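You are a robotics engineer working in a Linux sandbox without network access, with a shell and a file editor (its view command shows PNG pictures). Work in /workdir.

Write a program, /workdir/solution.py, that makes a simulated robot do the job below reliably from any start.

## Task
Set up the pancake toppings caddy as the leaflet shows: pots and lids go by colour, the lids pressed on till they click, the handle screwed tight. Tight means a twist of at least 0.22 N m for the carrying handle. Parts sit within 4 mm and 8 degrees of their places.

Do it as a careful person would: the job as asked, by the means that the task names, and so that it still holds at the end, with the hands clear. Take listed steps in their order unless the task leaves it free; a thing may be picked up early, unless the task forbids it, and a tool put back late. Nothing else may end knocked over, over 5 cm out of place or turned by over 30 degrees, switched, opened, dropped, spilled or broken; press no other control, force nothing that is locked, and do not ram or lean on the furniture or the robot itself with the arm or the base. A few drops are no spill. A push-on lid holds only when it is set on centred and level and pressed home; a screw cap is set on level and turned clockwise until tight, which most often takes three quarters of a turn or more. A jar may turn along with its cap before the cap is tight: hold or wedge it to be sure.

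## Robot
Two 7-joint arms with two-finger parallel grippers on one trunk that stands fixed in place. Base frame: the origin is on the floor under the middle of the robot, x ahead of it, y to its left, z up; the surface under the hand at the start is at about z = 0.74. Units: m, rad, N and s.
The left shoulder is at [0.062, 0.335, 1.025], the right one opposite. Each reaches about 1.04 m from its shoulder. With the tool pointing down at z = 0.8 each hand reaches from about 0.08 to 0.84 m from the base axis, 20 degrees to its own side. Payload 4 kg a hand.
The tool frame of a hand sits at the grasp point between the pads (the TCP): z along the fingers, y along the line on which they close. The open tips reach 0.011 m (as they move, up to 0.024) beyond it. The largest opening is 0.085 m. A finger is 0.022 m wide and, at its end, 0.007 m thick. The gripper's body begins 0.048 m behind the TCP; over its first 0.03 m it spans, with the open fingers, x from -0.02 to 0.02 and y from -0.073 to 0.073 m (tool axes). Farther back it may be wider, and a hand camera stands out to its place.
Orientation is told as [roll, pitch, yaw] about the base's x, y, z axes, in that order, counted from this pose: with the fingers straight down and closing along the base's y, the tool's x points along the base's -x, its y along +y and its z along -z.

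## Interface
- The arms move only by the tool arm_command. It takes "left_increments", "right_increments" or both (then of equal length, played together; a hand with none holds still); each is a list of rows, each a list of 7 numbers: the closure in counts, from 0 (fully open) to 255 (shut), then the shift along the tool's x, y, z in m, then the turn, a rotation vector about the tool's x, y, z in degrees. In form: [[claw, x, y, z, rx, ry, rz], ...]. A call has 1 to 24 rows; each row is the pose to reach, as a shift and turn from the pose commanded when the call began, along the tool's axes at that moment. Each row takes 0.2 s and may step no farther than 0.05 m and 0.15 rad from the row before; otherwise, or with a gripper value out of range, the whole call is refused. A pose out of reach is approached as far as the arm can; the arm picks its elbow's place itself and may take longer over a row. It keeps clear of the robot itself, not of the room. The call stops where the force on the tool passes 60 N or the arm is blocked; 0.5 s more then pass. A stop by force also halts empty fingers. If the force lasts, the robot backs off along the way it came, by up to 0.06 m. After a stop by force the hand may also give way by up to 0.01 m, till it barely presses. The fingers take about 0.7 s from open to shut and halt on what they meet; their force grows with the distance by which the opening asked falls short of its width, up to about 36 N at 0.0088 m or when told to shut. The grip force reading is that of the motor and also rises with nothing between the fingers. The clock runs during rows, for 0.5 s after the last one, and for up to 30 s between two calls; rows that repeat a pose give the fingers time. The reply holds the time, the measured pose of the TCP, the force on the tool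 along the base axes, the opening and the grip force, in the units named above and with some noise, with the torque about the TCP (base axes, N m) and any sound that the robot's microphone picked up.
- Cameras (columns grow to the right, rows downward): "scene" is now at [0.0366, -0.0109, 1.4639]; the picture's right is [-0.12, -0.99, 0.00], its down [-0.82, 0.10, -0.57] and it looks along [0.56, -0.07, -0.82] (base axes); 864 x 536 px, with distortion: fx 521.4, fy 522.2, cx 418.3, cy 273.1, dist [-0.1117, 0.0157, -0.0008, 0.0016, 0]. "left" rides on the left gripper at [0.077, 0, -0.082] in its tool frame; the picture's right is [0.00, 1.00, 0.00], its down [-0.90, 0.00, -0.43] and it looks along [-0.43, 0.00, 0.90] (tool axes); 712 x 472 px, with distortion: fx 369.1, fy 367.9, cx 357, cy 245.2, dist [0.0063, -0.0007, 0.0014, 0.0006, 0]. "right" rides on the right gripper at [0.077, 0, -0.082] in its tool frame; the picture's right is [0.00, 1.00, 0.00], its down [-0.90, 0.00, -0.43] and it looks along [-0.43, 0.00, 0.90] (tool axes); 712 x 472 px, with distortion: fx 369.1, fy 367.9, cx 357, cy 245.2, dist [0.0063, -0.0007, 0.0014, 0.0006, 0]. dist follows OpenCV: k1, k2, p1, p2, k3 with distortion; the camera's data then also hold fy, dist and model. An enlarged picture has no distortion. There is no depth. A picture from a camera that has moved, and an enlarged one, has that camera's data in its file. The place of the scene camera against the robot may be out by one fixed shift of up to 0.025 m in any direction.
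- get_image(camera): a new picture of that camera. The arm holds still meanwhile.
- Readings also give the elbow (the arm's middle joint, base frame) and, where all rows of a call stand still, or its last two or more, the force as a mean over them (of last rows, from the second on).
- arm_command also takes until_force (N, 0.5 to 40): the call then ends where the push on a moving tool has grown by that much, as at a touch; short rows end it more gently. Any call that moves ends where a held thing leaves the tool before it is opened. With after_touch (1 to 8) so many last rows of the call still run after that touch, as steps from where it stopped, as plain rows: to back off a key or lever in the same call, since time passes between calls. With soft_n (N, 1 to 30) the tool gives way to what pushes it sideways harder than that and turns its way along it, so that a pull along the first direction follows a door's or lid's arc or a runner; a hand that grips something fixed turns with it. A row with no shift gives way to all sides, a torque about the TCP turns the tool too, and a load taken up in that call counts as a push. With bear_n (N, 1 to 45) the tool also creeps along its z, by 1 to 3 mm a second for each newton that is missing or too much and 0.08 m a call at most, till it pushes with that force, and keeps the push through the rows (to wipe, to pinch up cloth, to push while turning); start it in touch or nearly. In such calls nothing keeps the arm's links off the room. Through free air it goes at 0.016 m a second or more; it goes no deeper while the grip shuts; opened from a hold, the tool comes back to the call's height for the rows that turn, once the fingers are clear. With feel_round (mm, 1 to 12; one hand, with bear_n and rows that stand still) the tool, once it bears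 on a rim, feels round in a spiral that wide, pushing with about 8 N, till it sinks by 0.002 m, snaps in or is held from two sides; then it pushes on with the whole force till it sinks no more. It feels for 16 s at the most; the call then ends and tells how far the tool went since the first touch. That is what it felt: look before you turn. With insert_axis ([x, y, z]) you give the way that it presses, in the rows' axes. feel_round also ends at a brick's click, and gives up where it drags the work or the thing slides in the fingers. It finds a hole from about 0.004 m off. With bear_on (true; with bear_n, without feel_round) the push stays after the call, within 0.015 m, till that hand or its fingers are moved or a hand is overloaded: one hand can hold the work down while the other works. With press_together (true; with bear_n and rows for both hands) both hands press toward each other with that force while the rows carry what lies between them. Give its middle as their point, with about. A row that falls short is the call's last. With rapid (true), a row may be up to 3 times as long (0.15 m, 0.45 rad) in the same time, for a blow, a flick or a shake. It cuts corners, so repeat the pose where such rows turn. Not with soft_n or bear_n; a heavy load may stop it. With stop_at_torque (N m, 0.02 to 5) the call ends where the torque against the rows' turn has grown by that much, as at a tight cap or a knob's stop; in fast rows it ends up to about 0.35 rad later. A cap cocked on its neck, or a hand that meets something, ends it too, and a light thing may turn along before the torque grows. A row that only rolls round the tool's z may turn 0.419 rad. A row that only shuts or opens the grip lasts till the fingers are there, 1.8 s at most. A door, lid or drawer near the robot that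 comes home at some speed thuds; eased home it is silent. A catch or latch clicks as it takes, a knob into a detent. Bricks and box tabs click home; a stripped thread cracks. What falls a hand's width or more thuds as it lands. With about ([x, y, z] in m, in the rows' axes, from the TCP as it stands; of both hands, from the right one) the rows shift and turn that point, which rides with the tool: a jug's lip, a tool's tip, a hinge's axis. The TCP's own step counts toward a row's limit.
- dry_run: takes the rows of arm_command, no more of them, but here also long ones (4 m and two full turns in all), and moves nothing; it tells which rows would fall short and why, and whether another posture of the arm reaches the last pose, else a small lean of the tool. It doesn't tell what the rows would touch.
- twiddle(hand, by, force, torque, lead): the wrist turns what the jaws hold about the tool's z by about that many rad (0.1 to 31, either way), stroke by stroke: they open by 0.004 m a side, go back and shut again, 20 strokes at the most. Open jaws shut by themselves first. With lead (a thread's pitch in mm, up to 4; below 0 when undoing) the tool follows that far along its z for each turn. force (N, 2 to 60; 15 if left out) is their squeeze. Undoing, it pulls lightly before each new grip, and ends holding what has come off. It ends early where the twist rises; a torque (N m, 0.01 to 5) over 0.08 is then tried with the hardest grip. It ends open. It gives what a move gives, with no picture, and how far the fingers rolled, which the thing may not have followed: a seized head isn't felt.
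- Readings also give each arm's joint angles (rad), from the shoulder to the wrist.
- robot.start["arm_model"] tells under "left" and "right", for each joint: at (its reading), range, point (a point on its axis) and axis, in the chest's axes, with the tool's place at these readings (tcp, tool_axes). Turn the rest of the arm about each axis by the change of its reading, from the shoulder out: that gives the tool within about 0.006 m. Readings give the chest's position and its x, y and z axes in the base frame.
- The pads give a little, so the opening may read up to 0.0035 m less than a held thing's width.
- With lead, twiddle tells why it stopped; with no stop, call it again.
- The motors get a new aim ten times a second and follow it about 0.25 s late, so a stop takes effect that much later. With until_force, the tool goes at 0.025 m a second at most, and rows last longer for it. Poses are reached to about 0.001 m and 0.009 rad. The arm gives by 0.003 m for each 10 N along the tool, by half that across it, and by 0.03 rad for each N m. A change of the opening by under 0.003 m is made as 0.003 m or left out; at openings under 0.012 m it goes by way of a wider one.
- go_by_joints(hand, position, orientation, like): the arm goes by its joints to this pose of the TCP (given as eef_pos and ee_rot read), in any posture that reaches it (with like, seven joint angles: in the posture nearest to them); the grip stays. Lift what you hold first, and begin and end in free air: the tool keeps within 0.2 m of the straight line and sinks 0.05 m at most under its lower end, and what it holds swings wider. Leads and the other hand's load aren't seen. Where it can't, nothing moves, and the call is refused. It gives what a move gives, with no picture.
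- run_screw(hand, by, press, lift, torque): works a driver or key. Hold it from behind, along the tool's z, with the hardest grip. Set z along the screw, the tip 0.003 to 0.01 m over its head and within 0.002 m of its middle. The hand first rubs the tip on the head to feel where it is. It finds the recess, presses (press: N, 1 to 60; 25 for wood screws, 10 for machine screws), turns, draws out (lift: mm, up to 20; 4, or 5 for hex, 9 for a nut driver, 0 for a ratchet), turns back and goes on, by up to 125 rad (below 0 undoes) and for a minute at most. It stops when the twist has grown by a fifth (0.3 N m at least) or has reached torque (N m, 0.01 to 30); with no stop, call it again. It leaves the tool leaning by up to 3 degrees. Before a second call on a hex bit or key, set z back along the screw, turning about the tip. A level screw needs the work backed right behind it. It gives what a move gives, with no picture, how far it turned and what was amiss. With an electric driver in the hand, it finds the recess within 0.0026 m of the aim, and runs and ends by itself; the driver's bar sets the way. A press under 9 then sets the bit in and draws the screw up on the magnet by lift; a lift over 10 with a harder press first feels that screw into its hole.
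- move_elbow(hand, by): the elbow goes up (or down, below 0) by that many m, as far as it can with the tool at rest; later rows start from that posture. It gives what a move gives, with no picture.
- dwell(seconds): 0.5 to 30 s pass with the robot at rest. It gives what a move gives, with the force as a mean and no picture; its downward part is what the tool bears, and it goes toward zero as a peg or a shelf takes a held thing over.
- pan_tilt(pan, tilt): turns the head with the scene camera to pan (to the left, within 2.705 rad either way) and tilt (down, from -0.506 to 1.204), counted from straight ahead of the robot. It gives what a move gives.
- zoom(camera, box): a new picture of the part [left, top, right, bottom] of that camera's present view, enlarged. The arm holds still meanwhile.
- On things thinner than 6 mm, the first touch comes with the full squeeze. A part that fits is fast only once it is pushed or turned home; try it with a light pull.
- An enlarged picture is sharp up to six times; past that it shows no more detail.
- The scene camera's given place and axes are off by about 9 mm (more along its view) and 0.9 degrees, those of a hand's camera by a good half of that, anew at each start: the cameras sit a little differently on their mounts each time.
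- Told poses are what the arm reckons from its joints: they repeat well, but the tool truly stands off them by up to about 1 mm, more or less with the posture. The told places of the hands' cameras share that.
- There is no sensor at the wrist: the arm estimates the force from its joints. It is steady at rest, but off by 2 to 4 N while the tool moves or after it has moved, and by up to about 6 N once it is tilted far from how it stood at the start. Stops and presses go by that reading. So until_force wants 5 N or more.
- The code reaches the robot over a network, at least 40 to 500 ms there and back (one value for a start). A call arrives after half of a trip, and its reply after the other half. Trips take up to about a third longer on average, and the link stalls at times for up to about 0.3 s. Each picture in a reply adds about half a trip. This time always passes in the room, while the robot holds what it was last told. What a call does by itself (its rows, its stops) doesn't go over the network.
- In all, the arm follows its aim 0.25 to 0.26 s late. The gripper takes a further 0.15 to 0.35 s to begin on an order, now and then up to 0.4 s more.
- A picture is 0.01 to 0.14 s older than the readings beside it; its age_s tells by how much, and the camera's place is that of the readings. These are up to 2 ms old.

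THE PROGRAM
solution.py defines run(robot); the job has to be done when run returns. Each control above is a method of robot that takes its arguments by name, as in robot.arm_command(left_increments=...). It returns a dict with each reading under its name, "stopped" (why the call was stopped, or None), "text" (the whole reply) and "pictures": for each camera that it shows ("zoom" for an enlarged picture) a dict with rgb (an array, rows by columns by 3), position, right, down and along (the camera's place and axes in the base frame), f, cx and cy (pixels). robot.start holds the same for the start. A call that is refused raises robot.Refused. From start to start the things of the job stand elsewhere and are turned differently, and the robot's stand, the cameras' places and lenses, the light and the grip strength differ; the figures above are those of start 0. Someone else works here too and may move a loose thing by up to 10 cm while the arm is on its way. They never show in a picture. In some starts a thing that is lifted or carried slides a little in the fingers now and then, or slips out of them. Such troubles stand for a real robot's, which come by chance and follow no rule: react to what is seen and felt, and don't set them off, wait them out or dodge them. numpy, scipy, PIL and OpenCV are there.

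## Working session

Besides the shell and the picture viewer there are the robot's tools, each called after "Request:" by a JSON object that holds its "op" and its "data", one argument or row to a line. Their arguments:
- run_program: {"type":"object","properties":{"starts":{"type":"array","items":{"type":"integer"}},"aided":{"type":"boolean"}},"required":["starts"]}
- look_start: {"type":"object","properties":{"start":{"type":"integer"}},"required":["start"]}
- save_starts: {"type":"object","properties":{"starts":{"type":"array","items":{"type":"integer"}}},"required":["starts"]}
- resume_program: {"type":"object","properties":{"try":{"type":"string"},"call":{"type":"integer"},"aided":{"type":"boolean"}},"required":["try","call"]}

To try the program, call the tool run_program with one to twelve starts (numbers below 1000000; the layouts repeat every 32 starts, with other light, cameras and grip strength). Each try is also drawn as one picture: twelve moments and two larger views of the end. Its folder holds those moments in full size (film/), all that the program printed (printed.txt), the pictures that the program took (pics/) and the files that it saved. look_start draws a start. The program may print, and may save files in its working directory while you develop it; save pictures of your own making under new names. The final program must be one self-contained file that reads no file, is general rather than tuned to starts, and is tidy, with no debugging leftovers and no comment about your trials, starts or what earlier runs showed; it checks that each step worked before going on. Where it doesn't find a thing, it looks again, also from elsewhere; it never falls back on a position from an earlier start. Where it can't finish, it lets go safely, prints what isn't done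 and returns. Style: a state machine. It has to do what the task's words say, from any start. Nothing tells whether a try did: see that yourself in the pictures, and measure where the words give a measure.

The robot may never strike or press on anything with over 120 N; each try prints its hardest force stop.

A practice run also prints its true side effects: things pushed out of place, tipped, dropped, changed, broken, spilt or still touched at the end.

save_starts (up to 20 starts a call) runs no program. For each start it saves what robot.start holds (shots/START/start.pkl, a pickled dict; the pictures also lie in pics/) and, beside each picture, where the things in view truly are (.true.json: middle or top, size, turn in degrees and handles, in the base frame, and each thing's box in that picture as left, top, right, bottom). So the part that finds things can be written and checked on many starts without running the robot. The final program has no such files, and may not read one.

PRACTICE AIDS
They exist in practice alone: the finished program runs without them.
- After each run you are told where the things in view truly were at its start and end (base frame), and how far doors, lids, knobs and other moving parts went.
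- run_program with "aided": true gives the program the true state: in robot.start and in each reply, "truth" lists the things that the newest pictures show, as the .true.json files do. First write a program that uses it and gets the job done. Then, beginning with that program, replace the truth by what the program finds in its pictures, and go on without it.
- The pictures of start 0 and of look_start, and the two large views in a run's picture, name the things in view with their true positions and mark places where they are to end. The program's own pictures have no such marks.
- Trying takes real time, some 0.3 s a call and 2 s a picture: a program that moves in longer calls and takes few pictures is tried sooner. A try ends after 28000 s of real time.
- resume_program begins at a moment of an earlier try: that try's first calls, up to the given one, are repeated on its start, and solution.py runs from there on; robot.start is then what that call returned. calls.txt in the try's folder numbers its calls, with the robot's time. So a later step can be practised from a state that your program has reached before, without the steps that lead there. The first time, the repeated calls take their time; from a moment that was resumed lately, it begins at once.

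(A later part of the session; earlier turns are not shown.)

Request:
{"op": "run_program", "data": {
  "starts": [2062,2063,2064,2065,2066,2067,2068,2069,2070,2073,2076,2078]
}}

```text
start 2062: the program ran to its end; ended at 1121 s after 577 calls; force stops 0; side effects: none; picture: runs/041_start2062/film.png
truly, at the start (base frame, m): marble cooler middle [0.555, -0.077, 0.783], turned 90.0 degrees; ice pack middle [0.898, 0.244, 0.748], turned -19.0 degrees; ice pack middle [0.726, -0.069, 0.748], turned -4.0 degrees; sour cream pot middle [0.855, -0.397, 0.766], turned 89.0 degrees; apple sauce pot middle [0.613, -0.264, 0.766], turned -76.0 degrees; chives pot middle [0.73, -0.256, 0.766], turned -107.0 degrees; cranberry pot middle [0.596, -0.38, 0.766], turned -87.0 degrees; caddy deck middle [0.456, 0.26, 0.754], turned 80.0 degrees; topping spoon middle [0.713, 0.363, 0.809], turned -92.0 degrees; topping spoon middle [0.711, 0.313, 0.809], turned -92.0 degrees; topping spoon middle [0.71, 0.263, 0.809], turned -92.0 degrees; topping spoon middle [0.708, 0.213, 0.809], turned -92.0 degrees; blue pot lid middle [0.709, -0.474, 0.752], turned 165.0 degrees; yellow pot lid middle [0.421, -0.249, 0.752], turned -80.0 degrees; green pot lid middle [0.523, -0.462, 0.752], turned -100.0 degrees; red pot lid middle [0.526, -0.257, 0.752], turned -91.0 degrees
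truly, at the end (base frame, m): marble cooler middle [0.555, -0.077, 0.783], turned 90.0 degrees; sour cream pot middle [0.516, -0.127, 0.797], turned 150.0 degrees; apple sauce pot middle [0.516, -0.027, 0.797], turned -130.0 degrees; chives pot middle [0.593, -0.127, 0.797], turned -155.0 degrees; cranberry pot middle [0.593, -0.026, 0.797], turned -51.0 degrees; caddy deck middle [0.555, -0.077, 0.799], turned 90.0 degrees; topping spoon middle [0.593, -0.172, 0.815], turned 90.0 degrees; topping spoon middle [0.515, -0.173, 0.815], turned 87.0 degrees; topping spoon middle [0.516, 0.018, 0.815], turned 89.0 degrees; topping spoon middle [0.594, 0.017, 0.815], turned 90.0 degrees; blue pot lid middle [0.516, -0.127, 0.828], turned -160.0 degrees; yellow pot lid middle [0.516, -0.027, 0.828], turned -91.0 degrees; green pot lid middle [0.593, -0.127, 0.828], turned -86.0 degrees; red pot lid middle [0.593, -0.026, 0.828], turned -65.0 degrees; carrying handle middle [0.555, -0.077, 0.846], turned 58.0 degrees; sieve disc middle [0.53, 0.545, 0.75], turned -90.0 degrees
The caddy is set up.

start 2063: the program ran to its end; ended at 1082 s after 608 calls; force stops 0; side effects: none; picture: runs/041_start2063/film.png
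truly, at the start (base frame, m): marble cooler middle [0.571, -0.047, 0.783], turned 90.0 degrees; ice pack middle [0.549, 0.181, 0.748], turned 82.0 degrees; ice pack middle [0.725, 0.04, 0.748], turned 9.0 degrees; sour cream pot middle [0.785, -0.305, 0.766], turned -80.0 degrees; apple sauce pot middle [0.607, -0.215, 0.766], turned -82.0 degrees; chives pot middle [0.717, -0.199, 0.766], turned -58.0 degrees; cranberry pot middle [0.663, -0.321, 0.766], turned -148.0 degrees; caddy deck middle [0.493, 0.338, 0.754], turned 10.0 degrees; topping spoon middle [0.702, 0.442, 0.809], turned -91.0 degrees; topping spoon middle [0.702, 0.392, 0.809], turned -91.0 degrees; topping spoon middle [0.701, 0.342, 0.809], turned -91.0 degrees; topping spoon middle [0.701, 0.292, 0.809], turned -91.0 degrees; blue pot lid middle [0.761, -0.438, 0.752], turned 165.0 degrees; yellow pot lid middle [0.465, -0.339, 0.752], turned -160.0 degrees; green pot lid middle [0.581, -0.42, 0.752], turned -93.0 degrees; red pot lid middle [0.5, -0.245, 0.752], turned -101.0 degrees
truly, at the end (base frame, m): marble cooler middle [0.571, -0.047, 0.783], turned 90.0 degrees; ice pack middle [0.571, 0.004, 0.762], turned 90.0 degrees; ice pack middle [0.571, -0.097, 0.762], turned 90.0 degrees; sour cream pot middle [0.609, 0.002, 0.797], turned -34.0 degrees; apple sauce pot middle [0.608, -0.097, 0.797], turned -23.0 degrees; chives pot middle [0.532, 0.004, 0.797], turned 18.0 degrees; cranberry pot middle [0.532, -0.097, 0.797], turned -101.0 degrees; caddy deck middle [0.571, -0.047, 0.799], turned -90.0 degrees; topping spoon middle [0.609, -0.142, 0.815], turned -90.0 degrees; topping spoon middle [0.531, -0.141, 0.815], turned -90.0 degrees; topping spoon middle [0.532, 0.049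, 0.815], turned -91.0 degrees; topping spoon middle [0.61, 0.048, 0.815], turned -90.0 degrees; blue pot lid middle [0.609, 0.002, 0.828], turned -152.0 degrees; yellow pot lid middle [0.608, -0.097, 0.828], turned -161.0 degrees; green pot lid middle [0.532, 0.004, 0.828], turned -91.0 degrees; red pot lid middle [0.532, -0.097, 0.828], turned -84.0 degrees
ice pack: the fingers touched something on the way down
green pot: it is no longer between the fingers
The caddy is set up.

start 2064: the program ran to its end; ended at 1047 s after 589 calls; force stops 0; side effects: none; picture: runs/041_start2064/film.png
truly, at the start (base frame, m): marble cooler middle [0.577, 0.053, 0.783], turned -178.0 degrees; ice pack middle [0.735, 0.18, 0.748], turned 0.0 degrees; ice pack middle [0.735, 0.02, 0.748], turned 0.0 degrees; sour cream pot middle [0.75, -0.236, 0.766], turned -30.0 degrees; apple sauce pot middle [0.63, -0.126, 0.766], turned -90.0 degrees; chives pot middle [0.719, -0.136, 0.766], turned -85.0 degrees; cranberry pot middle [0.654, -0.248, 0.766], turned -148.0 degrees; caddy deck middle [0.481, 0.272, 0.754], turned 6.0 degrees; topping spoon middle [0.701, 0.534, 0.809], turned -80.0 degrees; topping spoon middle [0.71, 0.485, 0.809], turned -80.0 degrees; topping spoon middle [0.718, 0.436, 0.809], turned -80.0 degrees; topping spoon middle [0.727, 0.386, 0.809], turned -80.0 degrees; blue pot lid middle [0.672, -0.385, 0.752], turned 138.0 degrees; yellow pot lid middle [0.413, -0.223, 0.752], turned 143.0 degrees; green pot lid middle [0.458, -0.388, 0.752], turned 45.0 degrees; red pot lid middle [0.326, -0.03, 0.752], turned 151.0 degrees
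truly, at the end (base frame, m): marble cooler middle [0.577, 0.053, 0.783], turned -178.0 degrees; ice pack middle [0.528, 0.052, 0.762], turned 2.0 degrees; sour cream pot middle [0.526, 0.091, 0.797], turned -56.0 degrees; apple sauce pot middle [0.626, 0.095, 0.797], turned -73.0 degrees; chives pot middle [0.528, 0.013, 0.797], turned -68.0 degrees; cranberry pot middle [0.628, 0.016, 0.797], turned 164.0 degrees; caddy deck middle [0.577, 0.054, 0.799], turned 2.0 degrees; topping spoon middle [0.67, 0.097, 0.815], turned 2.0 degrees; topping spoon middle [0.48, 0.089, 0.815], turned 3.0 degrees; topping spoon middle [0.484, 0.012, 0.815], turned 2.0 degrees; topping spoon middle [0.673, 0.019, 0.815], turned 3.0 degrees; blue pot lid middle [0.526, 0.091, 0.828], turned 161.0 degrees; yellow pot lid middle [0.626, 0.095, 0.828], turned -172.0 degrees; green pot lid middle [0.528, 0.013, 0.828], turned 78.0 degrees; red pot lid middle [0.628, 0.016, 0.828], turned 180.0 degrees; carrying handle middle [0.577, 0.053, 0.846], turned 144.0 degrees
spoon: it faces the wrong way
The caddy is set up.

start 2065: the program ran to its end; ended at 1349 s after 616 calls; force stops 0; side effects: none; picture: runs/041_start2065/film.png
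truly, at the start (base frame, m): marble cooler middle [0.469, 0.014, 0.783], turned -138.0 degrees; ice pack middle [0.705, 0.071, 0.748], turned 15.0 degrees; ice pack middle [0.735, -0.08, 0.748], turned 0.0 degrees; sour cream pot middle [0.749, -0.299, 0.766], turned 114.0 degrees; apple sauce pot middle [0.615, -0.205, 0.766], turned -113.0 degrees; chives pot middle [0.696, -0.196, 0.766], turned -91.0 degrees; cranberry pot middle [0.618, -0.324, 0.766], turned -55.0 degrees; caddy deck middle [0.539, 0.309, 0.754], turned 161.0 degrees; topping spoon middle [0.727, 0.414, 0.809], turned -89.0 degrees; topping spoon middle [0.728, 0.364, 0.809], turned -89.0 degrees; topping spoon middle [0.729, 0.314, 0.809], turned -89.0 degrees; topping spoon middle [0.73, 0.264, 0.809], turned -89.0 degrees; blue pot lid middle [0.867, -0.338, 0.752], turned -75.0 degrees; yellow pot lid middle [0.393, -0.201, 0.752], turned 89.0 degrees; green pot lid middle [0.558, -0.426, 0.752], turned 148.0 degrees; red pot lid middle [0.522, -0.253, 0.752], turned 165.0 degrees
truly, at the end (base frame, m): marble cooler middle [0.468, 0.014, 0.783], turned -138.0 degrees; ice pack middle [0.506, 0.048, 0.762], turned 43.0 degrees; sour cream pot middle [0.404, 0.009, 0.797], turned 132.0 degrees; apple sauce pot middle [0.478, 0.078, 0.797], turned -74.0 degrees; chives pot middle [0.457, -0.049, 0.797], turned -64.0 degrees; cranberry pot middle [0.529, 0.019, 0.797], turned -48.0 degrees; caddy deck middle [0.468, 0.014, 0.799], turned 43.0 degrees; topping spoon middle [0.511, 0.107, 0.815], turned 43.0 degrees; topping spoon middle [0.564, 0.049, 0.815], turned 43.0 degrees; topping spoon middle [0.371, -0.022, 0.815], turned 43.0 degrees; topping spoon middle [0.424, -0.079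, 0.815], turned 43.0 degrees; blue pot lid middle [0.404, 0.009, 0.828], turned -66.0 degrees; yellow pot lid middle [0.478, 0.078, 0.828], turned 102.0 degrees; green pot lid middle [0.457, -0.049, 0.828], turned -162.0 degrees; red pot lid middle [0.529, 0.019, 0.828], turned -168.0 degrees; carrying handle middle [0.468, 0.014, 0.846], turned -123.0 degrees
ice pack: it is no longer between the fingers
The caddy is set up.

start 2066: the program ran to its end; ended at 1213 s after 573 calls; force stops 0; side effects: none; picture: runs/041_start2066/film.png
truly, at the start (base frame, m): marble cooler middle [0.497, -0.02, 0.783], turned -14.0 degrees; ice pack middle [0.743, 0.088, 0.748], turned 5.0 degrees; ice pack middle [0.72, -0.069, 0.748], turned -26.0 degrees; sour cream pot middle [0.775, -0.283, 0.766], turned -165.0 degrees; apple sauce pot middle [0.621, -0.199, 0.766], turned -106.0 degrees; chives pot middle [0.729, -0.186, 0.766], turned -94.0 degrees; cranberry pot middle [0.656, -0.292, 0.766], turned -70.0 degrees; caddy deck middle [0.463, 0.241, 0.754], turned -95.0 degrees; topping spoon middle [0.663, 0.417, 0.809], turned -93.0 degrees; topping spoon middle [0.66, 0.367, 0.809], turned -93.0 degrees; topping spoon middle [0.658, 0.317, 0.809], turned -93.0 degrees; topping spoon middle [0.655, 0.267, 0.809], turned -93.0 degrees; blue pot lid middle [0.851, -0.429, 0.752], turned -88.0 degrees; yellow pot lid middle [0.569, -0.29, 0.752], turned -94.0 degrees; green pot lid middle [0.52, -0.418, 0.752], turned -88.0 degrees; red pot lid middle [0.429, -0.2, 0.752], turned 42.0 degrees
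truly, at the end (base frame, m): marble cooler middle [0.497, -0.019, 0.783], turned -14.0 degrees; sour cream pot middle [0.537, -0.068, 0.797], turned 128.0 degrees; apple sauce pot middle [0.44, -0.045, 0.797], turned -96.0 degrees; chives pot middle [0.555, 0.007, 0.797], turned -69.0 degrees; cranberry pot middle [0.458, 0.03, 0.797], turned 53.0 degrees; caddy deck middle [0.498, -0.019, 0.799], turned 167.0 degrees; topping spoon middle [0.581, -0.079, 0.815], turned 166.0 degrees; topping spoon middle [0.397, -0.035, 0.815], turned 166.0 degrees; topping spoon middle [0.414, 0.041, 0.815], turned 166.0 degrees; topping spoon middle [0.599, -0.002, 0.815], turned 167.0 degrees; blue pot lid middle [0.537, -0.068, 0.828], turned -45.0 degrees; yellow pot lid middle [0.44, -0.045, 0.828], turned -76.0 degrees; green pot lid middle [0.555, 0.007, 0.828], turned -51.0 degrees; red pot lid middle [0.458, 0.03, 0.828], turned 62.0 degrees; carrying handle middle [0.497, -0.019, 0.846], turned -22.0 degrees; end cap middle [0.505, 0.495, 0.748], turned -90.0 degrees
The caddy is set up.

start 2067: the program ran to its end; ended at 1436 s after 690 calls; force stops 0; side effects: none; picture: runs/041_start2067/film.png
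truly, at the start (base frame, m): marble cooler middle [0.572, -0.07, 0.783], turned -180.0 degrees; ice pack middle [0.686, 0.103, 0.748], turned 97.0 degrees; ice pack middle [0.735, -0.08, 0.748], turned 0.0 degrees; sour cream pot middle [0.668, -0.385, 0.766], turned 87.0 degrees; apple sauce pot middle [0.545, -0.215, 0.766], turned -138.0 degrees; chives pot middle [0.722, -0.24, 0.766], turned -62.0 degrees; cranberry pot middle [0.634, -0.277, 0.766], turned -109.0 degrees; caddy deck middle [0.46, 0.264, 0.754], turned 2.0 degrees; topping spoon middle [0.746, 0.441, 0.809], turned -102.0 degrees; topping spoon middle [0.736, 0.392, 0.809], turned -102.0 degrees; topping spoon middle [0.726, 0.343, 0.809], turned -102.0 degrees; topping spoon middle [0.715, 0.294, 0.809], turned -102.0 degrees; blue pot lid middle [0.819, -0.48, 0.752], turned -16.0 degrees; yellow pot lid middle [0.437, -0.373, 0.752], turned 94.0 degrees; green pot lid middle [0.549, -0.416, 0.752], turned -28.0 degrees; red pot lid middle [0.437, -0.233, 0.752], turned -125.0 degrees
truly, at the end (base frame, m): marble cooler middle [0.573, -0.069, 0.783], turned -180.0 degrees; ice pack middle [0.623, -0.069, 0.762], turned 1.0 degrees; ice pack middle [0.524, -0.068, 0.762], turned 0.0 degrees; sour cream pot middle [0.524, -0.029, 0.797], turned 88.0 degrees; apple sauce pot middle [0.622, -0.028, 0.797], turned -107.0 degrees; chives pot middle [0.524, -0.107, 0.797], turned -40.0 degrees; cranberry pot middle [0.623, -0.107, 0.797], turned -137.0 degrees; caddy deck middle [0.573, -0.069, 0.799], turned 0.0 degrees; topping spoon middle [0.668, -0.108, 0.815], turned -1.0 degrees; topping spoon middle [0.668, -0.029, 0.815], turned -1.0 degrees; topping spoon middle [0.478, -0.108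, 0.815], turned -1.0 degrees; topping spoon middle [0.478, -0.03, 0.815], turned -1.0 degrees; blue pot lid middle [0.524, -0.029, 0.828], turned 22.0 degrees; yellow pot lid middle [0.622, -0.028, 0.828], turned 134.0 degrees; green pot lid middle [0.524, -0.107, 0.828], turned 12.0 degrees; red pot lid middle [0.623, -0.107, 0.828], turned -126.0 degrees
ice pack: the fingers touched something on the way down
blue lid: right arm: stopped in row 11 (right hand): the held thing left the tool; the commanded pose is now the measured one
The caddy is set up.

start 2068: the program ran to its end; ended at 1400 s after 666 calls; force stops 0; side effects: none; picture: runs/041_start2068/film.png
truly, at the start (base frame, m): marble cooler middle [0.56, -0.051, 0.783], turned -174.0 degrees; ice pack middle [0.73, 0.073, 0.748], turned 1.0 degrees; ice pack middle [0.728, -0.074, 0.748], turned -2.0 degrees; sour cream pot middle [0.851, -0.3, 0.766], turned -174.0 degrees; apple sauce pot middle [0.607, -0.19, 0.766], turned -91.0 degrees; chives pot middle [0.721, -0.248, 0.766], turned 166.0 degrees; cranberry pot middle [0.61, -0.293, 0.766], turned -78.0 degrees; caddy deck middle [0.503, 0.3, 0.754], turned -176.0 degrees; topping spoon middle [0.69, 0.432, 0.809], turned -90.0 degrees; topping spoon middle [0.69, 0.382, 0.809], turned -90.0 degrees; topping spoon middle [0.691, 0.332, 0.809], turned -90.0 degrees; topping spoon middle [0.691, 0.282, 0.809], turned -90.0 degrees; blue pot lid middle [0.751, -0.372, 0.752], turned 67.0 degrees; yellow pot lid middle [0.504, -0.289, 0.752], turned -85.0 degrees; green pot lid middle [0.65, -0.42, 0.752], turned 152.0 degrees; red pot lid middle [0.472, -0.205, 0.752], turned -95.0 degrees
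truly, at the end (base frame, m): marble cooler middle [0.56, -0.052, 0.783], turned -174.0 degrees; ice pack middle [0.512, -0.056, 0.762], turned 6.0 degrees; sour cream pot middle [0.613, -0.085, 0.797], turned -47.0 degrees; apple sauce pot middle [0.514, -0.096, 0.797], turned -74.0 degrees; chives pot middle [0.605, -0.008, 0.797], turned -162.0 degrees; cranberry pot middle [0.505, -0.019, 0.797], turned -110.0 degrees; caddy deck middle [0.56, -0.052, 0.799], turned -174.0 degrees; topping spoon middle [0.461, -0.023, 0.815], turned -174.0 degrees; topping spoon middle [0.469, -0.1, 0.815], turned -174.0 degrees; topping spoon middle [0.658, -0.08, 0.815], turned -173.0 degrees; topping spoon middle [0.65, -0.003, 0.815], turned -174.0 degrees; blue pot lid middle [0.613, -0.085, 0.828], turned 93.0 degrees; yellow pot lid middle [0.514, -0.096, 0.828], turned -61.0 degrees; green pot lid middle [0.605, -0.008, 0.828], turned -173.0 degrees; red pot lid middle [0.505, -0.019, 0.828], turned -126.0 degrees; carrying handle middle [0.56, -0.052, 0.846], turned 43.0 degrees
handle: left arm: stopped in row 4 (left hand): the held thing left the tool; the commanded pose is now the measured one
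spoon: it faces the wrong way
spoon: it faces the wrong way
The caddy is set up.

start 2069: the program ran to its end; ended at 1220 s after 607 calls; force stops 0; side effects: none; picture: runs/041_start2069/film.png
truly, at the start (base frame, m): marble cooler middle [0.561, -0.006, 0.783], turned -3.0 degrees; ice pack middle [0.731, 0.077, 0.748], turned -7.0 degrees; ice pack middle [0.742, -0.077, 0.748], turned -2.0 degrees; sour cream pot middle [0.747, -0.299, 0.766], turned -90.0 degrees; apple sauce pot middle [0.616, -0.219, 0.766], turned -72.0 degrees; chives pot middle [0.719, -0.216, 0.766], turned -113.0 degrees; cranberry pot middle [0.583, -0.309, 0.766], turned -78.0 degrees; caddy deck middle [0.502, 0.316, 0.754], turned -61.0 degrees; topping spoon middle [0.733, 0.406, 0.809], turned -92.0 degrees; topping spoon middle [0.731, 0.356, 0.809], turned -92.0 degrees; topping spoon middle [0.73, 0.306, 0.809], turned -92.0 degrees; topping spoon middle [0.728, 0.256, 0.809], turned -92.0 degrees; blue pot lid middle [0.739, -0.391, 0.752], turned -114.0 degrees; yellow pot lid middle [0.428, -0.285, 0.752], turned 63.0 degrees; green pot lid middle [0.49, -0.433, 0.752], turned -115.0 degrees; red pot lid middle [0.341, -0.043, 0.752], turned 59.0 degrees
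truly, at the end (base frame, m): marble cooler middle [0.561, -0.006, 0.783], turned -3.0 degrees; sour cream pot middle [0.608, -0.047, 0.797], turned -117.0 degrees; apple sauce pot middle [0.508, -0.042, 0.797], turned -50.0 degrees; chives pot middle [0.613, 0.031, 0.797], turned -102.0 degrees; cranberry pot middle [0.513, 0.036, 0.797], turned -71.0 degrees; caddy deck middle [0.56, -0.006, 0.799], turned 177.0 degrees; topping spoon middle [0.653, -0.051, 0.815], turned 177.0 degrees; topping spoon middle [0.463, -0.04, 0.815], turned 177.0 degrees; topping spoon middle [0.657, 0.028, 0.815], turned 176.0 degrees; topping spoon middle [0.468, 0.038, 0.815], turned 177.0 degrees; blue pot lid middle [0.608, -0.047, 0.828], turned -109.0 degrees; yellow pot lid middle [0.508, -0.042, 0.828], turned 88.0 degrees; green pot lid middle [0.613, 0.031, 0.828], turned -72.0 degrees; red pot lid middle [0.513, 0.036, 0.828], turned 85.0 degrees; carrying handle middle [0.561, -0.006, 0.846], turned -165.0 degrees; end cap middle [0.505, 0.495, 0.748], turned -90.0 degrees
blue lid: it is no longer between the fingers
The caddy is set up.

start 2070: the program ran to its end; ended at 1455 s after 749 calls; force stops 0; side effects: none; picture: runs/041_start2070/film.png
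truly, at the start (base frame, m): marble cooler middle [0.59, -0.019, 0.783], turned -95.0 degrees; ice pack middle [0.751, 0.09, 0.748], turned 2.0 degrees; ice pack middle [0.73, -0.065, 0.748], turned -1.0 degrees; sour cream pot middle [0.776, -0.29, 0.766], turned -95.0 degrees; apple sauce pot middle [0.604, -0.199, 0.766], turned -111.0 degrees; chives pot middle [0.722, -0.198, 0.766], turned 46.0 degrees; cranberry pot middle [0.567, -0.308, 0.766], turned -64.0 degrees; caddy deck middle [0.468, 0.283, 0.754], turned -104.0 degrees; topping spoon middle [0.725, 0.41, 0.809], turned -90.0 degrees; topping spoon middle [0.725, 0.36, 0.809], turned -90.0 degrees; topping spoon middle [0.725, 0.31, 0.809], turned -90.0 degrees; topping spoon middle [0.725, 0.26, 0.809], turned -90.0 degrees; blue pot lid middle [0.775, -0.406, 0.752], turned -110.0 degrees; yellow pot lid middle [0.346, -0.196, 0.752], turned 151.0 degrees; green pot lid middle [0.67, -0.325, 0.752], turned -162.0 degrees; red pot lid middle [0.361, -0.057, 0.752], turned 73.0 degrees
truly, at the end (base frame, m): marble cooler middle [0.591, -0.019, 0.783], turned -95.0 degrees; sour cream pot middle [0.635, 0.027, 0.797], turned 79.0 degrees; apple sauce pot middle [0.625, -0.072, 0.797], turned 172.0 degrees; chives pot middle [0.558, 0.034, 0.797], turned 119.0 degrees; cranberry pot middle [0.548, -0.066, 0.797], turned -18.0 degrees; caddy deck middle [0.591, -0.019, 0.799], turned -95.0 degrees; topping spoon middle [0.639, 0.072, 0.815], turned -94.0 degrees; topping spoon middle [0.543, -0.11, 0.815], turned -95.0 degrees; topping spoon middle [0.622, -0.117, 0.815], turned -95.0 degrees; topping spoon middle [0.561, 0.08, 0.815], turned -96.0 degrees; blue pot lid middle [0.635, 0.027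, 0.828], turned -78.0 degrees; yellow pot lid middle [0.625, -0.072, 0.828], turned 115.0 degrees; green pot lid middle [0.558, 0.034, 0.828], turned -82.0 degrees; red pot lid middle [0.548, -0.066, 0.828], turned 53.0 degrees; carrying handle middle [0.591, -0.019, 0.846], turned -9.0 degrees; end cap middle [0.505, 0.495, 0.748], turned -90.0 degrees
handle: left arm: stopped in row 4 (left hand): the held thing left the tool; the commanded pose is now the measured one
blue pot: right arm: stopped in row 10 (right hand): the held thing left the tool; the commanded pose is now the measured one
spoon: it faces the wrong way
The caddy is set up.

start 2073: the program ran to its end; ended at 1155 s after 622 calls; force stops 0; side effects: none; picture: runs/041_start2073/film.png
truly, at the start (base frame, m): marble cooler middle [0.491, 0.017, 0.783], turned -161.0 degrees; ice pack middle [0.701, 0.03, 0.748], turned 0.0 degrees; ice pack middle [0.779, -0.032, 0.748], turned 5.0 degrees; sour cream pot middle [0.787, -0.234, 0.766], turned -166.0 degrees; apple sauce pot middle [0.673, -0.169, 0.766], turned -93.0 degrees; chives pot middle [0.791, -0.141, 0.766], turned -90.0 degrees; cranberry pot middle [0.684, -0.269, 0.766], turned -104.0 degrees; caddy deck middle [0.472, 0.294, 0.754], turned 20.0 degrees; topping spoon middle [0.691, 0.453, 0.809], turned -86.0 degrees; topping spoon middle [0.695, 0.403, 0.809], turned -86.0 degrees; topping spoon middle [0.698, 0.353, 0.809], turned -86.0 degrees; topping spoon middle [0.702, 0.304, 0.809], turned -86.0 degrees; blue pot lid middle [0.765, -0.357, 0.752], turned 98.0 degrees; yellow pot lid middle [0.546, -0.274, 0.752], turned -155.0 degrees; green pot lid middle [0.613, -0.428, 0.752], turned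 -154.0 degrees; red pot lid middle [0.593, -0.176, 0.752], turned -90.0 degrees
truly, at the end (base frame, m): marble cooler middle [0.491, 0.017, 0.783], turned -161.0 degrees; ice pack middle [0.444, 0.001, 0.762], turned 19.0 degrees; sour cream pot middle [0.431, 0.038, 0.797], turned -143.0 degrees; apple sauce pot middle [0.525, 0.07, 0.797], turned -65.0 degrees; chives pot middle [0.456, -0.036, 0.797], turned -55.0 degrees; cranberry pot middle [0.55, -0.004, 0.797], turned -124.0 degrees; caddy deck middle [0.49, 0.017, 0.799], turned 19.0 degrees; topping spoon middle [0.567, 0.084, 0.815], turned 19.0 degrees; topping spoon middle [0.593, 0.01, 0.815], turned 19.0 degrees; topping spoon middle [0.388, 0.023, 0.815], turned 19.0 degrees; topping spoon middle [0.413, -0.051, 0.815], turned 18.0 degrees; blue pot lid middle [0.431, 0.038, 0.828], turned 124.0 degrees; yellow pot lid middle [0.525, 0.07, 0.828], turned -132.0 degrees; green pot lid middle [0.456, -0.036, 0.828], turned -114.0 degrees; red pot lid middle [0.55, -0.004, 0.828], turned -66.0 degrees; carrying handle middle [0.491, 0.017, 0.846], turned 164.0 degrees
spoon: it faces the wrong way
spoon: it faces the wrong way
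The caddy is set up.

start 2076: the program ran to its end; ended at 1092 s after 588 calls; force stops 0; side effects: none; picture: runs/041_start2076/film.png
truly, at the start (base frame, m): marble cooler middle [0.571, -0.002, 0.783], turned -84.0 degrees; ice pack middle [0.719, 0.121, 0.748], turned 0.0 degrees; ice pack middle [0.729, -0.03, 0.748], turned 6.0 degrees; sour cream pot middle [0.737, -0.284, 0.766], turned -66.0 degrees; apple sauce pot middle [0.649, -0.171, 0.766], turned -89.0 degrees; chives pot middle [0.751, -0.202, 0.766], turned -162.0 degrees; cranberry pot middle [0.562, -0.207, 0.766], turned -110.0 degrees; caddy deck middle [0.456, 0.265, 0.754], turned 91.0 degrees; topping spoon middle [0.672, 0.436, 0.809], turned -79.0 degrees; topping spoon middle [0.682, 0.387, 0.809], turned -79.0 degrees; topping spoon middle [0.691, 0.338, 0.809], turned -79.0 degrees; topping spoon middle [0.701, 0.289, 0.809], turned -79.0 degrees; blue pot lid middle [0.788, -0.398, 0.752], turned -115.0 degrees; yellow pot lid middle [0.497, -0.333, 0.752], turned -97.0 degrees; green pot lid middle [0.672, -0.401, 0.752], turned 69.0 degrees; red pot lid middle [0.394, -0.075, 0.752], turned 73.0 degrees
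truly, at the end (base frame, m): marble cooler middle [0.571, -0.002, 0.783], turned -84.0 degrees; sour cream pot middle [0.539, -0.056, 0.797], turned -21.0 degrees; apple sauce pot middle [0.527, 0.043, 0.797], turned -131.0 degrees; chives pot middle [0.616, -0.047, 0.797], turned 138.0 degrees; cranberry pot middle [0.606, 0.052, 0.797], turned -76.0 degrees; caddy deck middle [0.572, -0.002, 0.799], turned 97.0 degrees; topping spoon middle [0.599, 0.097, 0.815], turned 96.0 degrees; topping spoon middle [0.522, 0.088, 0.815], turned 96.0 degrees; topping spoon middle [0.544, -0.101, 0.815], turned 97.0 degrees; topping spoon middle [0.621, -0.092, 0.815], turned 97.0 degrees; blue pot lid middle [0.539, -0.056, 0.828], turned -74.0 degrees; yellow pot lid middle [0.527, 0.043, 0.828], turned -92.0 degrees; green pot lid middle [0.616, -0.047, 0.828], turned 81.0 degrees; red pot lid middle [0.606, 0.052, 0.828], turned 131.0 degrees; carrying handle middle [0.571, -0.002, 0.846], turned 166.0 degrees; end cap middle [0.505, 0.495, 0.748], turned -90.0 degrees
The caddy is set up.

start 2078: the program ran to its end; ended at 1051 s after 614 calls; force stops 0; side effects: none; picture: runs/041_start2078/film.png
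truly, at the start (base frame, m): marble cooler middle [0.469, -0.116, 0.783], turned 1.0 degrees; ice pack middle [0.729, 0.025, 0.748], turned 0.0 degrees; ice pack middle [0.643, -0.045, 0.748], turned 8.0 degrees; sour cream pot middle [0.71, -0.324, 0.766], turned 70.0 degrees; apple sauce pot middle [0.626, -0.273, 0.766], turned -87.0 degrees; chives pot middle [0.698, -0.182, 0.766], turned 24.0 degrees; cranberry pot middle [0.6, -0.383, 0.766], turned -84.0 degrees; caddy deck middle [0.497, 0.255, 0.754], turned 134.0 degrees; topping spoon middle [0.71, 0.356, 0.809], turned -94.0 degrees; topping spoon middle [0.707, 0.306, 0.809], turned -94.0 degrees; topping spoon middle [0.703, 0.256, 0.809], turned -94.0 degrees; topping spoon middle [0.699, 0.206, 0.809], turned -94.0 degrees; blue pot lid middle [0.584, -0.495, 0.752], turned -88.0 degrees; yellow pot lid middle [0.392, -0.328, 0.752], turned 172.0 degrees; green pot lid middle [0.76, -0.492, 0.752], turned 98.0 degrees; red pot lid middle [0.52, -0.274, 0.752], turned 168.0 degrees
truly, at the end (base frame, m): marble cooler middle [0.469, -0.116, 0.783], turned 1.0 degrees; ice pack middle [0.42, -0.116, 0.762], turned 1.0 degrees; sour cream pot middle [0.519, -0.154, 0.797], turned 44.0 degrees; apple sauce pot middle [0.419, -0.156, 0.797], turned -45.0 degrees; chives pot middle [0.518, -0.077, 0.797], turned 41.0 degrees; cranberry pot middle [0.419, -0.077, 0.797], turned -82.0 degrees; caddy deck middle [0.469, -0.116, 0.799], turned -179.0 degrees; topping spoon middle [0.564, -0.154, 0.815], turned -179.0 degrees; topping spoon middle [0.374, -0.156, 0.815], turned -180.0 degrees; topping spoon middle [0.373, -0.078, 0.815], turned 179.0 degrees; topping spoon middle [0.563, -0.076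, 0.815], turned -179.0 degrees; blue pot lid middle [0.519, -0.154, 0.828], turned -51.0 degrees; yellow pot lid middle [0.419, -0.156, 0.828], turned -150.0 degrees; green pot lid middle [0.518, -0.077, 0.828], turned 136.0 degrees; red pot lid middle [0.419, -0.077, 0.828], turned -173.0 degrees; carrying handle middle [0.469, -0.116, 0.846], turned -119.0 degrees
spoon: it faces the wrong way
spoon: it faces the wrong way
The caddy is set up.
```

View /workdir/runs/041_start2063/film.png

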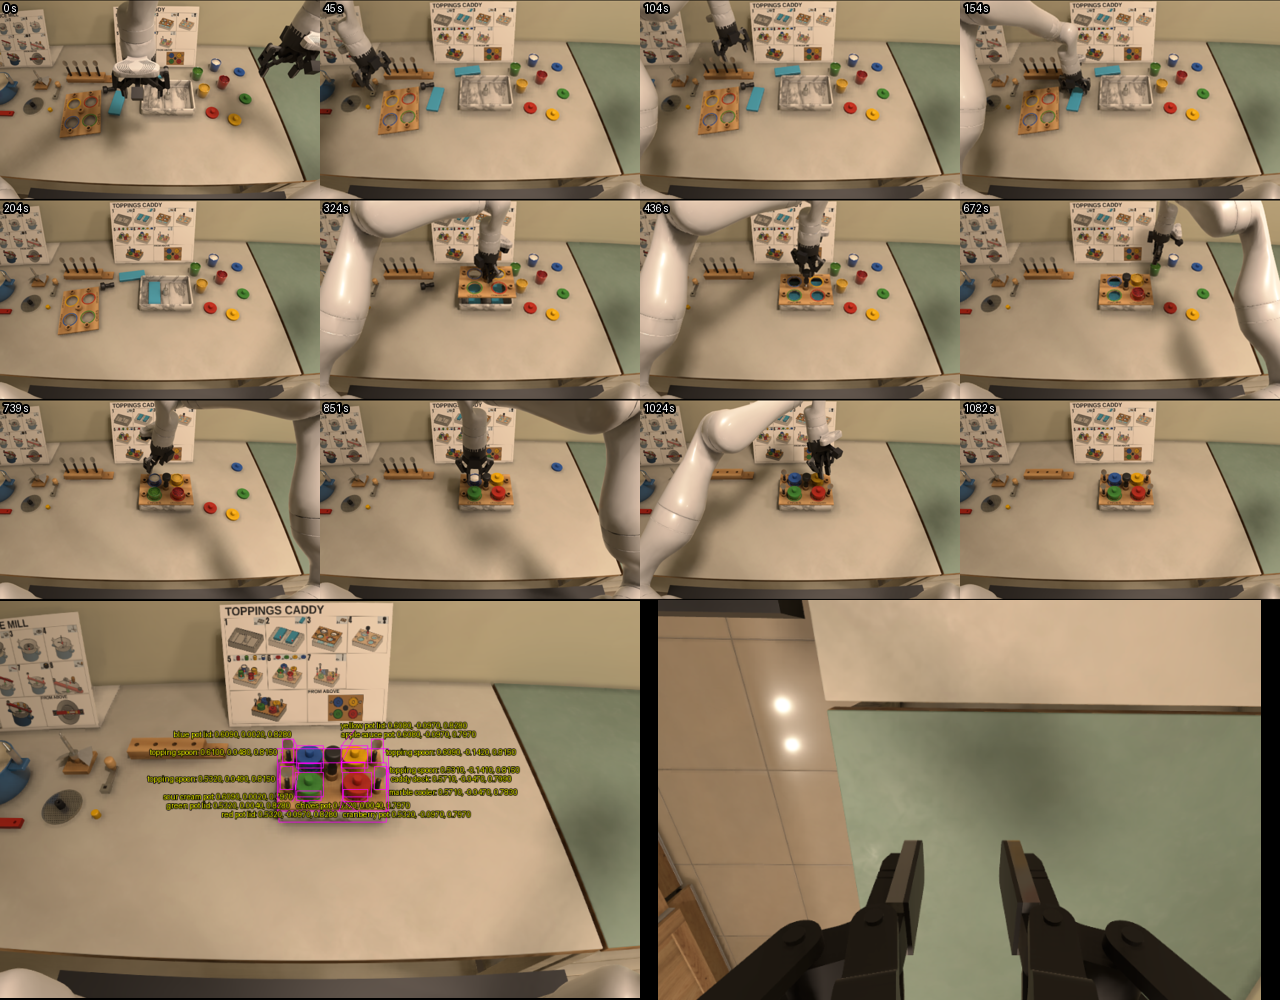

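```bash
cd /workdir; cat dev/show.sh; for r in 041_start2063 041_start2067; do grep -n -B14 -A4 "touched something" runs/$r/log.txt | cut -c1-220 | head -40; echo ------; done
```

```text
#!/bin/bash
# show.sh run from to [grep -v pattern]
awk -F'|' -v a=$2 -v b=$3 '$1+0>=a && $1+0<=b' /workdir/runs/$1/log.txt | grep -vE "${4:-CHOOSE|GRASP|INSERT|STOP touch|cpu}" | sed -E 's/^([0-9]+)\|[0-9]+ +/\1 /; s/fit conf/c/' | cut -c1-150
58-67|157   fit conf ice pack 0.90/287 (-0.1 0.1 0.0)0.0d 
59-70|161 CARRY ice pack held (0.1 0.0 -0.0)0.0d gap 54.0
60-72|165   hold 
61-72|165   fit meas cooler 0.75/277 (1.2 -0.4 0.0)0.2d 
62-77|170 INSERT ice pack 
63-78|172     arm_command STOP touch  
64-80|174   lean sank 0.1 h 0.2
65-80|174 RELEASE ice pack at (-0.5 0.3 0.2)0.3d F[ 1.2  1.  -0.3]
66-83|177 CHOOSE ice pack 
67-84|177 APPROACH ice pack left cost 6.0 w54 yaw 99 lean 30 final True from (723.4 37.7 748.5) to (570.5 -96.9 754.0)
68-88|186   fit conf cooler 0.84/1556 (-0.0 -0.1 0.0)0.0d 
69-90|190   fit conf ice pack 1.00/165 (1.5 2.2 0.0)0.0d 
70-90|190 GRASP ice pack 
71-92|194     arm_command STOP touch  
72:92|194 TROUBLE the fingers touched something on the way down
73-92|194 RECOVER ice pack 
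74-94|197 SURVEY ice pack 
75-97|204   fit conf leaflet 0.89/186 (1.1 0.4 0.0)0.3d 
76-97|204   fit conf deck 0.97/208 (0.0 -0.1 0.0)0.0d 
------
84-98|248   cand red pot None 0.79/24@(634.9 -276.4) 0.03/24@(658.1 -283.4)
85-99|248   cand red pot 0.04 0.78/81@(635.9 -277.7) 0.16/79@(652.4 -288.3)
86-99|248   cand green pot None 0.83/24@(722.7 -239.5) 0.00/24@(755.0 -246.0) 0.00/24@(779.0 -261.0)
87-100|248   cand green pot 0.04 0.76/74@(724.4 -241.0) 0.04/72@(759.9 -259.1)
88-100|248   cand yellow pot None 0.88/24@(545.1 -213.9) 0.15/24@(460.4 473.7) 0.00/24@(575.0 -228.0)
89-101|248   cand yellow pot 0.04 0.82/88@(546.1 -215.3) 0.03/85@(586.5 -233.3)
90-101|248   cand blue pot None 0.54/24@(674.8 -387.3) 0.00/24@(497.0 -30.0) 0.00/24@(503.0 -102.0)
91-102|248   cand blue pot 0.04 0.82/76@(669.9 -385.9)
92-102|248 CHOOSE ice pack 
93-103|248 APPROACH ice pack left cost 3.1 w54 yaw 90 lean 15 final True from (735.0 39.9 748.5) to (521.4 -70.1 754.0)
94-109|274   fit conf cooler 0.82/1582 (0.1 -0.7 0.0)0.1d 
95-112|282   fit conf ice pack 1.00/191 (0.0 0.3 0.0)0.2d 
96-112|282 GRASP ice pack 
97-114|287     arm_command STOP touch  
98:114|287 TROUBLE the fingers touched something on the way down
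99-114|287 RECOVER ice pack 
100-116|290 SURVEY ice pack 
101-119|297   fit conf leaflet 0.93/176 (0.2 -0.0 0.0)0.1d 
102-119|297   fit conf deck 0.80/179 (-0.0 -0.0 -0.0)0.0d 
------
```

```bash
cd /workdir; cat dev/replay.py | head -50; grep -n "ice pack" runs/041_start2063/log.txt | sed -n 1,60p | cut -c1-200 | tail -32; echo; grep -n "ice pack" runs/041_start2067/log.txt | cut -c1-200 | head -40
```

```text
"""replay.py run_dir : exec helpers; load(run) -> calls list; view(run,n) -> View with the calibration of that run"""
exec(open('/workdir/dev/lib.py').read())
import re
class Run:
    def __init__(s,name):
        s.d='/workdir/runs/'+name; f=open(s.d+'/replies.pkl','rb'); s.start=pickle.load(f); s.calls=[None]
        while True:
            try: s.calls.append(pickle.load(f))
            except Exception: break
        s.log=open(s.d+'/log.txt').read(); m=re.findall(r'calib True \[([^\]]*)\]',s.log)[-3:]
        s.cams={}
        for i,k in enumerate(('left','right','scene')):
            p=dict(s.start['pictures'][k],rgb=cv2.imread(s.d+f'/pics/000_{k}.png')[...,::-1])
            s.cams[k]=Camera(p,told_frame(p) if i==2 else toolpose(s.start,k))
            if len(m)==3: s.cams[k].mount=from_step(np.array(m[i].split(),float)/1000)
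        s.cams['zoom']=s.cams.get('scene')
        s.files=dict(zip(s.looks(),sorted((f for f in glob.glob(s.d+'/pics/*.png') if '/000_' not in f),key=lambda f:int(os.path.basename(f).split('_')[0]))))
    def reply(s,n):
        r=dict(s.calls[n][2]); r['pictures']={k:dict(p,rgb=cv2.imread(s.files[n])[...,::-1].copy()) for k,p in r['pictures'].items()}
        return r
    def tool(s,n,h):
        while h+'_eef_pos' not in s.calls[n][2]: n-=1
        return toolpose(s.calls[n][2],h),s.calls[n][2][h+'_finger_gap']
    def view(s,n):
        r=s.reply(n); k,p=list(r['pictures'].items())[0]; scr=[]; t=told_frame(p)
        if k in('left','right'):
            t,g=s.tool(n,k); scr=hand_model(round(g*1000)).fingers.at(t)
        return View(p,s.cams[k],t,scr)
    def truth(s,n): return truth_of(s.calls[n][2].get('truth',[]))
    def looks(s,a=0,b=10**6): return [n for n in range(max(a,1),min(b,len(s.calls))) if s.calls[n][0] in('get_image','zoom')]

def load_state(run,name):
    """Table and arms as they were at a saved state"""
    st=pickle.load(open(f'/workdir/runs/{run}/state_{name}.pkl','rb')); t=Table()
    for th,(pl,done,_) in zip(t.things,st['things']):
        th.place=pl and Place(t.things[pl[0]] if pl[0] is not None else None,pl[1])
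        if done is not None: th.done=done
    L=Link(FakeRobot(0)); arms=[Arm(L,n) for n in('left','right')]
    for a,s in zip(arms,st['shoulders']): a.shoulder=s; set_tool(a,a.home)
    return t,arms,(t.things[st['part']] if st['part'] else None)
7:4|13   cand ice pack None 0.82/34@(759.3 39.5) 0.28/34@(763.5 14.9)
17:15|45   calib True [84.69 -3.71 -87.26 -348.29 -354.92 1540.69] ice pack deck
29:31|83   fit conf ice pack 0.81/48 (0.7 -1.1 -0.0)0.2d 
30:31|83   cand ice pack None 1.00/37@(724.8 38.3)
31:32|83   cand ice pack 0.04 0.99/139@(723.4 37.7) 0.10/140@(719.6 60.6) 0.09/139@(726.6 18.0)
53:53|123 APPROACH ice pack left cost 1.0 w54 yaw 172 lean 0 final True from (549.7 180.1 748.6) to (565.1 1.5 754.0)
55:60|150   fit conf ice pack 0.97/149 (-0.2 0.9 0.0)0.1d 
56:60|150 GRASP ice pack 
57:67|157   fit conf ice pack 0.82/137 (0.3 -0.2 0.0)0.0d 
58:67|157   fit conf ice pack 0.90/287 (-0.1 0.1 0.0)0.0d 
59:70|161 CARRY ice pack held (0.1 0.0 -0.0)0.0d gap 54.0
62:77|170 INSERT ice pack 
65:80|174 RELEASE ice pack at (-0.5 0.3 0.2)0.3d F[ 1.2  1.  -0.3]
66:83|177 CHOOSE ice pack 
67:84|177 APPROACH ice pack left cost 6.0 w54 yaw 99 lean 30 final True from (723.4 37.7 748.5) to (570.5 -96.9 754.0)
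69:90|190   fit conf ice pack 1.00/165 (1.5 2.2 0.0)0.0d 
70:90|190 GRASP ice pack 
73:92|194 RECOVER ice pack 
74:94|197 SURVEY ice pack 
79:97|204   cand ice pack None 1.00/39@(691.9 113.8) 0.50/45@(688.3 137.5) 0.50/37@(695.5 89.6)
80:105|225   exam ice pack 0.2 (691.9 113.8) True (691.4 115.3 748.5) 
81:109|244   fit conf ice pack 0.92/317 (0.0 -0.3 -0.0)0.1d 
99:117|244 CHOOSE ice pack 
100:118|244 APPROACH ice pack left cost 1.2 w54 yaw 99 lean 0 final True from (691.4 115.0 748.5) to (568.8 -98.1 754.0)
102:124|263   fit conf ice pack 0.99/191 (0.2 0.2 0.0)0.1d 
103:124|263 GRASP ice pack 
104:131|271   fit conf ice pack 0.96/163 (-0.1 0.1 0.0)0.1d 
105:131|271   fit conf ice pack 0.98/353 (0.0 -0.1 0.0)0.0d 
106:134|274 CARRY ice pack held (0.2 0.0 -0.0)0.0d gap 54.0
109:141|284 INSERT ice pack 
112:144|288 RELEASE ice pack at (-0.2 0.2 0.1)0.4d F[0.5 0.9 0.5]
113:147|291 CHOOSE ice pack 

6:4|10   cand ice pack None 0.97/33@(691.3 94.6) 1.00/19@(742.1 -91.1) 0.89/19@(742.7 -90.8)
7:4|10   cand ice pack None 1.00/19@(742.1 -91.1) 0.89/19@(742.7 -90.8) 0.47/19@(741.4 -63.0)
17:15|46   calib True [73.00 -1.25 -75.60 -348.84 -347.90 1531.55] ice pack deck
18:27|82   calib True [79.19 3.51 -81.67 -355.21 -351.34 1548.61] ice pack red pot yellow pot red lid green lid yellow lid
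29:32|91   fit conf ice pack 0.97/33 (2.0 1.4 -0.0)0.4d 
30:32|91   fit conf ice pack 1.00/19 (-1.8 -1.5 -0.0)0.1d 
52:55|145 APPROACH ice pack left cost 1.1 w54 yaw -173 lean 0 final True from (688.6 103.9 748.5) to (622.0 -70.1 754.0)
54:62|176   fit conf ice pack 0.95/165 (-2.0 -0.7 0.0)0.4d 
55:62|176 GRASP ice pack 
56:65|181   fit conf ice pack 0.78/146 (-0.3 -0.3 -0.0)0.2d 
57:65|181   fit conf ice pack 0.86/312 (0.1 0.1 0.0)0.1d 
58:68|186 CARRY ice pack held (-0.3 0.0 -0.1)0.0d gap 54.0
61:75|197 INSERT ice pack 
64:78|202 RELEASE ice pack at (-0.8 0.0 0.1)0.3d F[ 0.8 -0.6  1.1]
65:81|205 CHOOSE ice pack 
66:82|205 PUSH ice pack 
67:87|228   fit conf ice pack 0.65/148 (-3.3 0.5 0.0)0.7d 
69:90|240 SURVEY ice pack 
74:93|248   cand ice pack None 0.93/29@(736.9 40.1) 0.56/27@(736.6 13.9) 0.32/34@(737.5 81.0)
75:94|248   cand ice pack 0.04 1.00/142@(735.0 39.9) 0.12/161@(735.2 76.3) 0.15/134@(734.9 24.5)
92:102|248 CHOOSE ice pack 
93:103|248 APPROACH ice pack left cost 3.1 w54 yaw 90 lean 15 final True from (735.0 39.9 748.5) to (521.4 -70.1 754.0)
95:112|282   fit conf ice pack 1.00/191 (0.0 0.3 0.0)0.2d 
96:112|282 GRASP ice pack 
99:114|287 RECOVER ice pack 
100:116|290 SURVEY ice pack 
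105:119|297   cand ice pack None 0.94/35@(755.0 115.8) 0.53/35@(755.1 135.1) 0.37/35@(754.9 88.5)
106:127|322   exam ice pack 0.2 (755.0 115.8) True (753.0 115.2 748.5) 
107:131|340   fit conf ice pack 0.89/346 (-0.1 -0.6 0.0)0.1d 
125:139|340 CHOOSE ice pack 
126:140|340 APPROACH ice pack left cost 4.0 w54 yaw 90 lean 15 final True from (752.8 114.6 748.5) to (521.5 -70.2 754.0)
128:147|366   fit conf ice pack 1.00/194 (-0.2 0.4 0.0)0.1d 
129:147|366 GRASP ice pack 
130:151|372   fit conf ice pack 0.96/159 (-0.4 -0.1 -0.0)0.2d 
131:151|372   fit conf ice pack 0.98/353 (0.1 0.1 -0.0)0.0d 
132:154|377 CARRY ice pack held (0.3 0.0 0.9)0.0d gap 54.0
135:158|385 INSERT ice pack 
138:161|389 RELEASE ice pack at (0.0 0.3 0.2)0.5d F[ 0.4 -1.3 -1.1]
139:164|393 CHOOSE ice pack 
```

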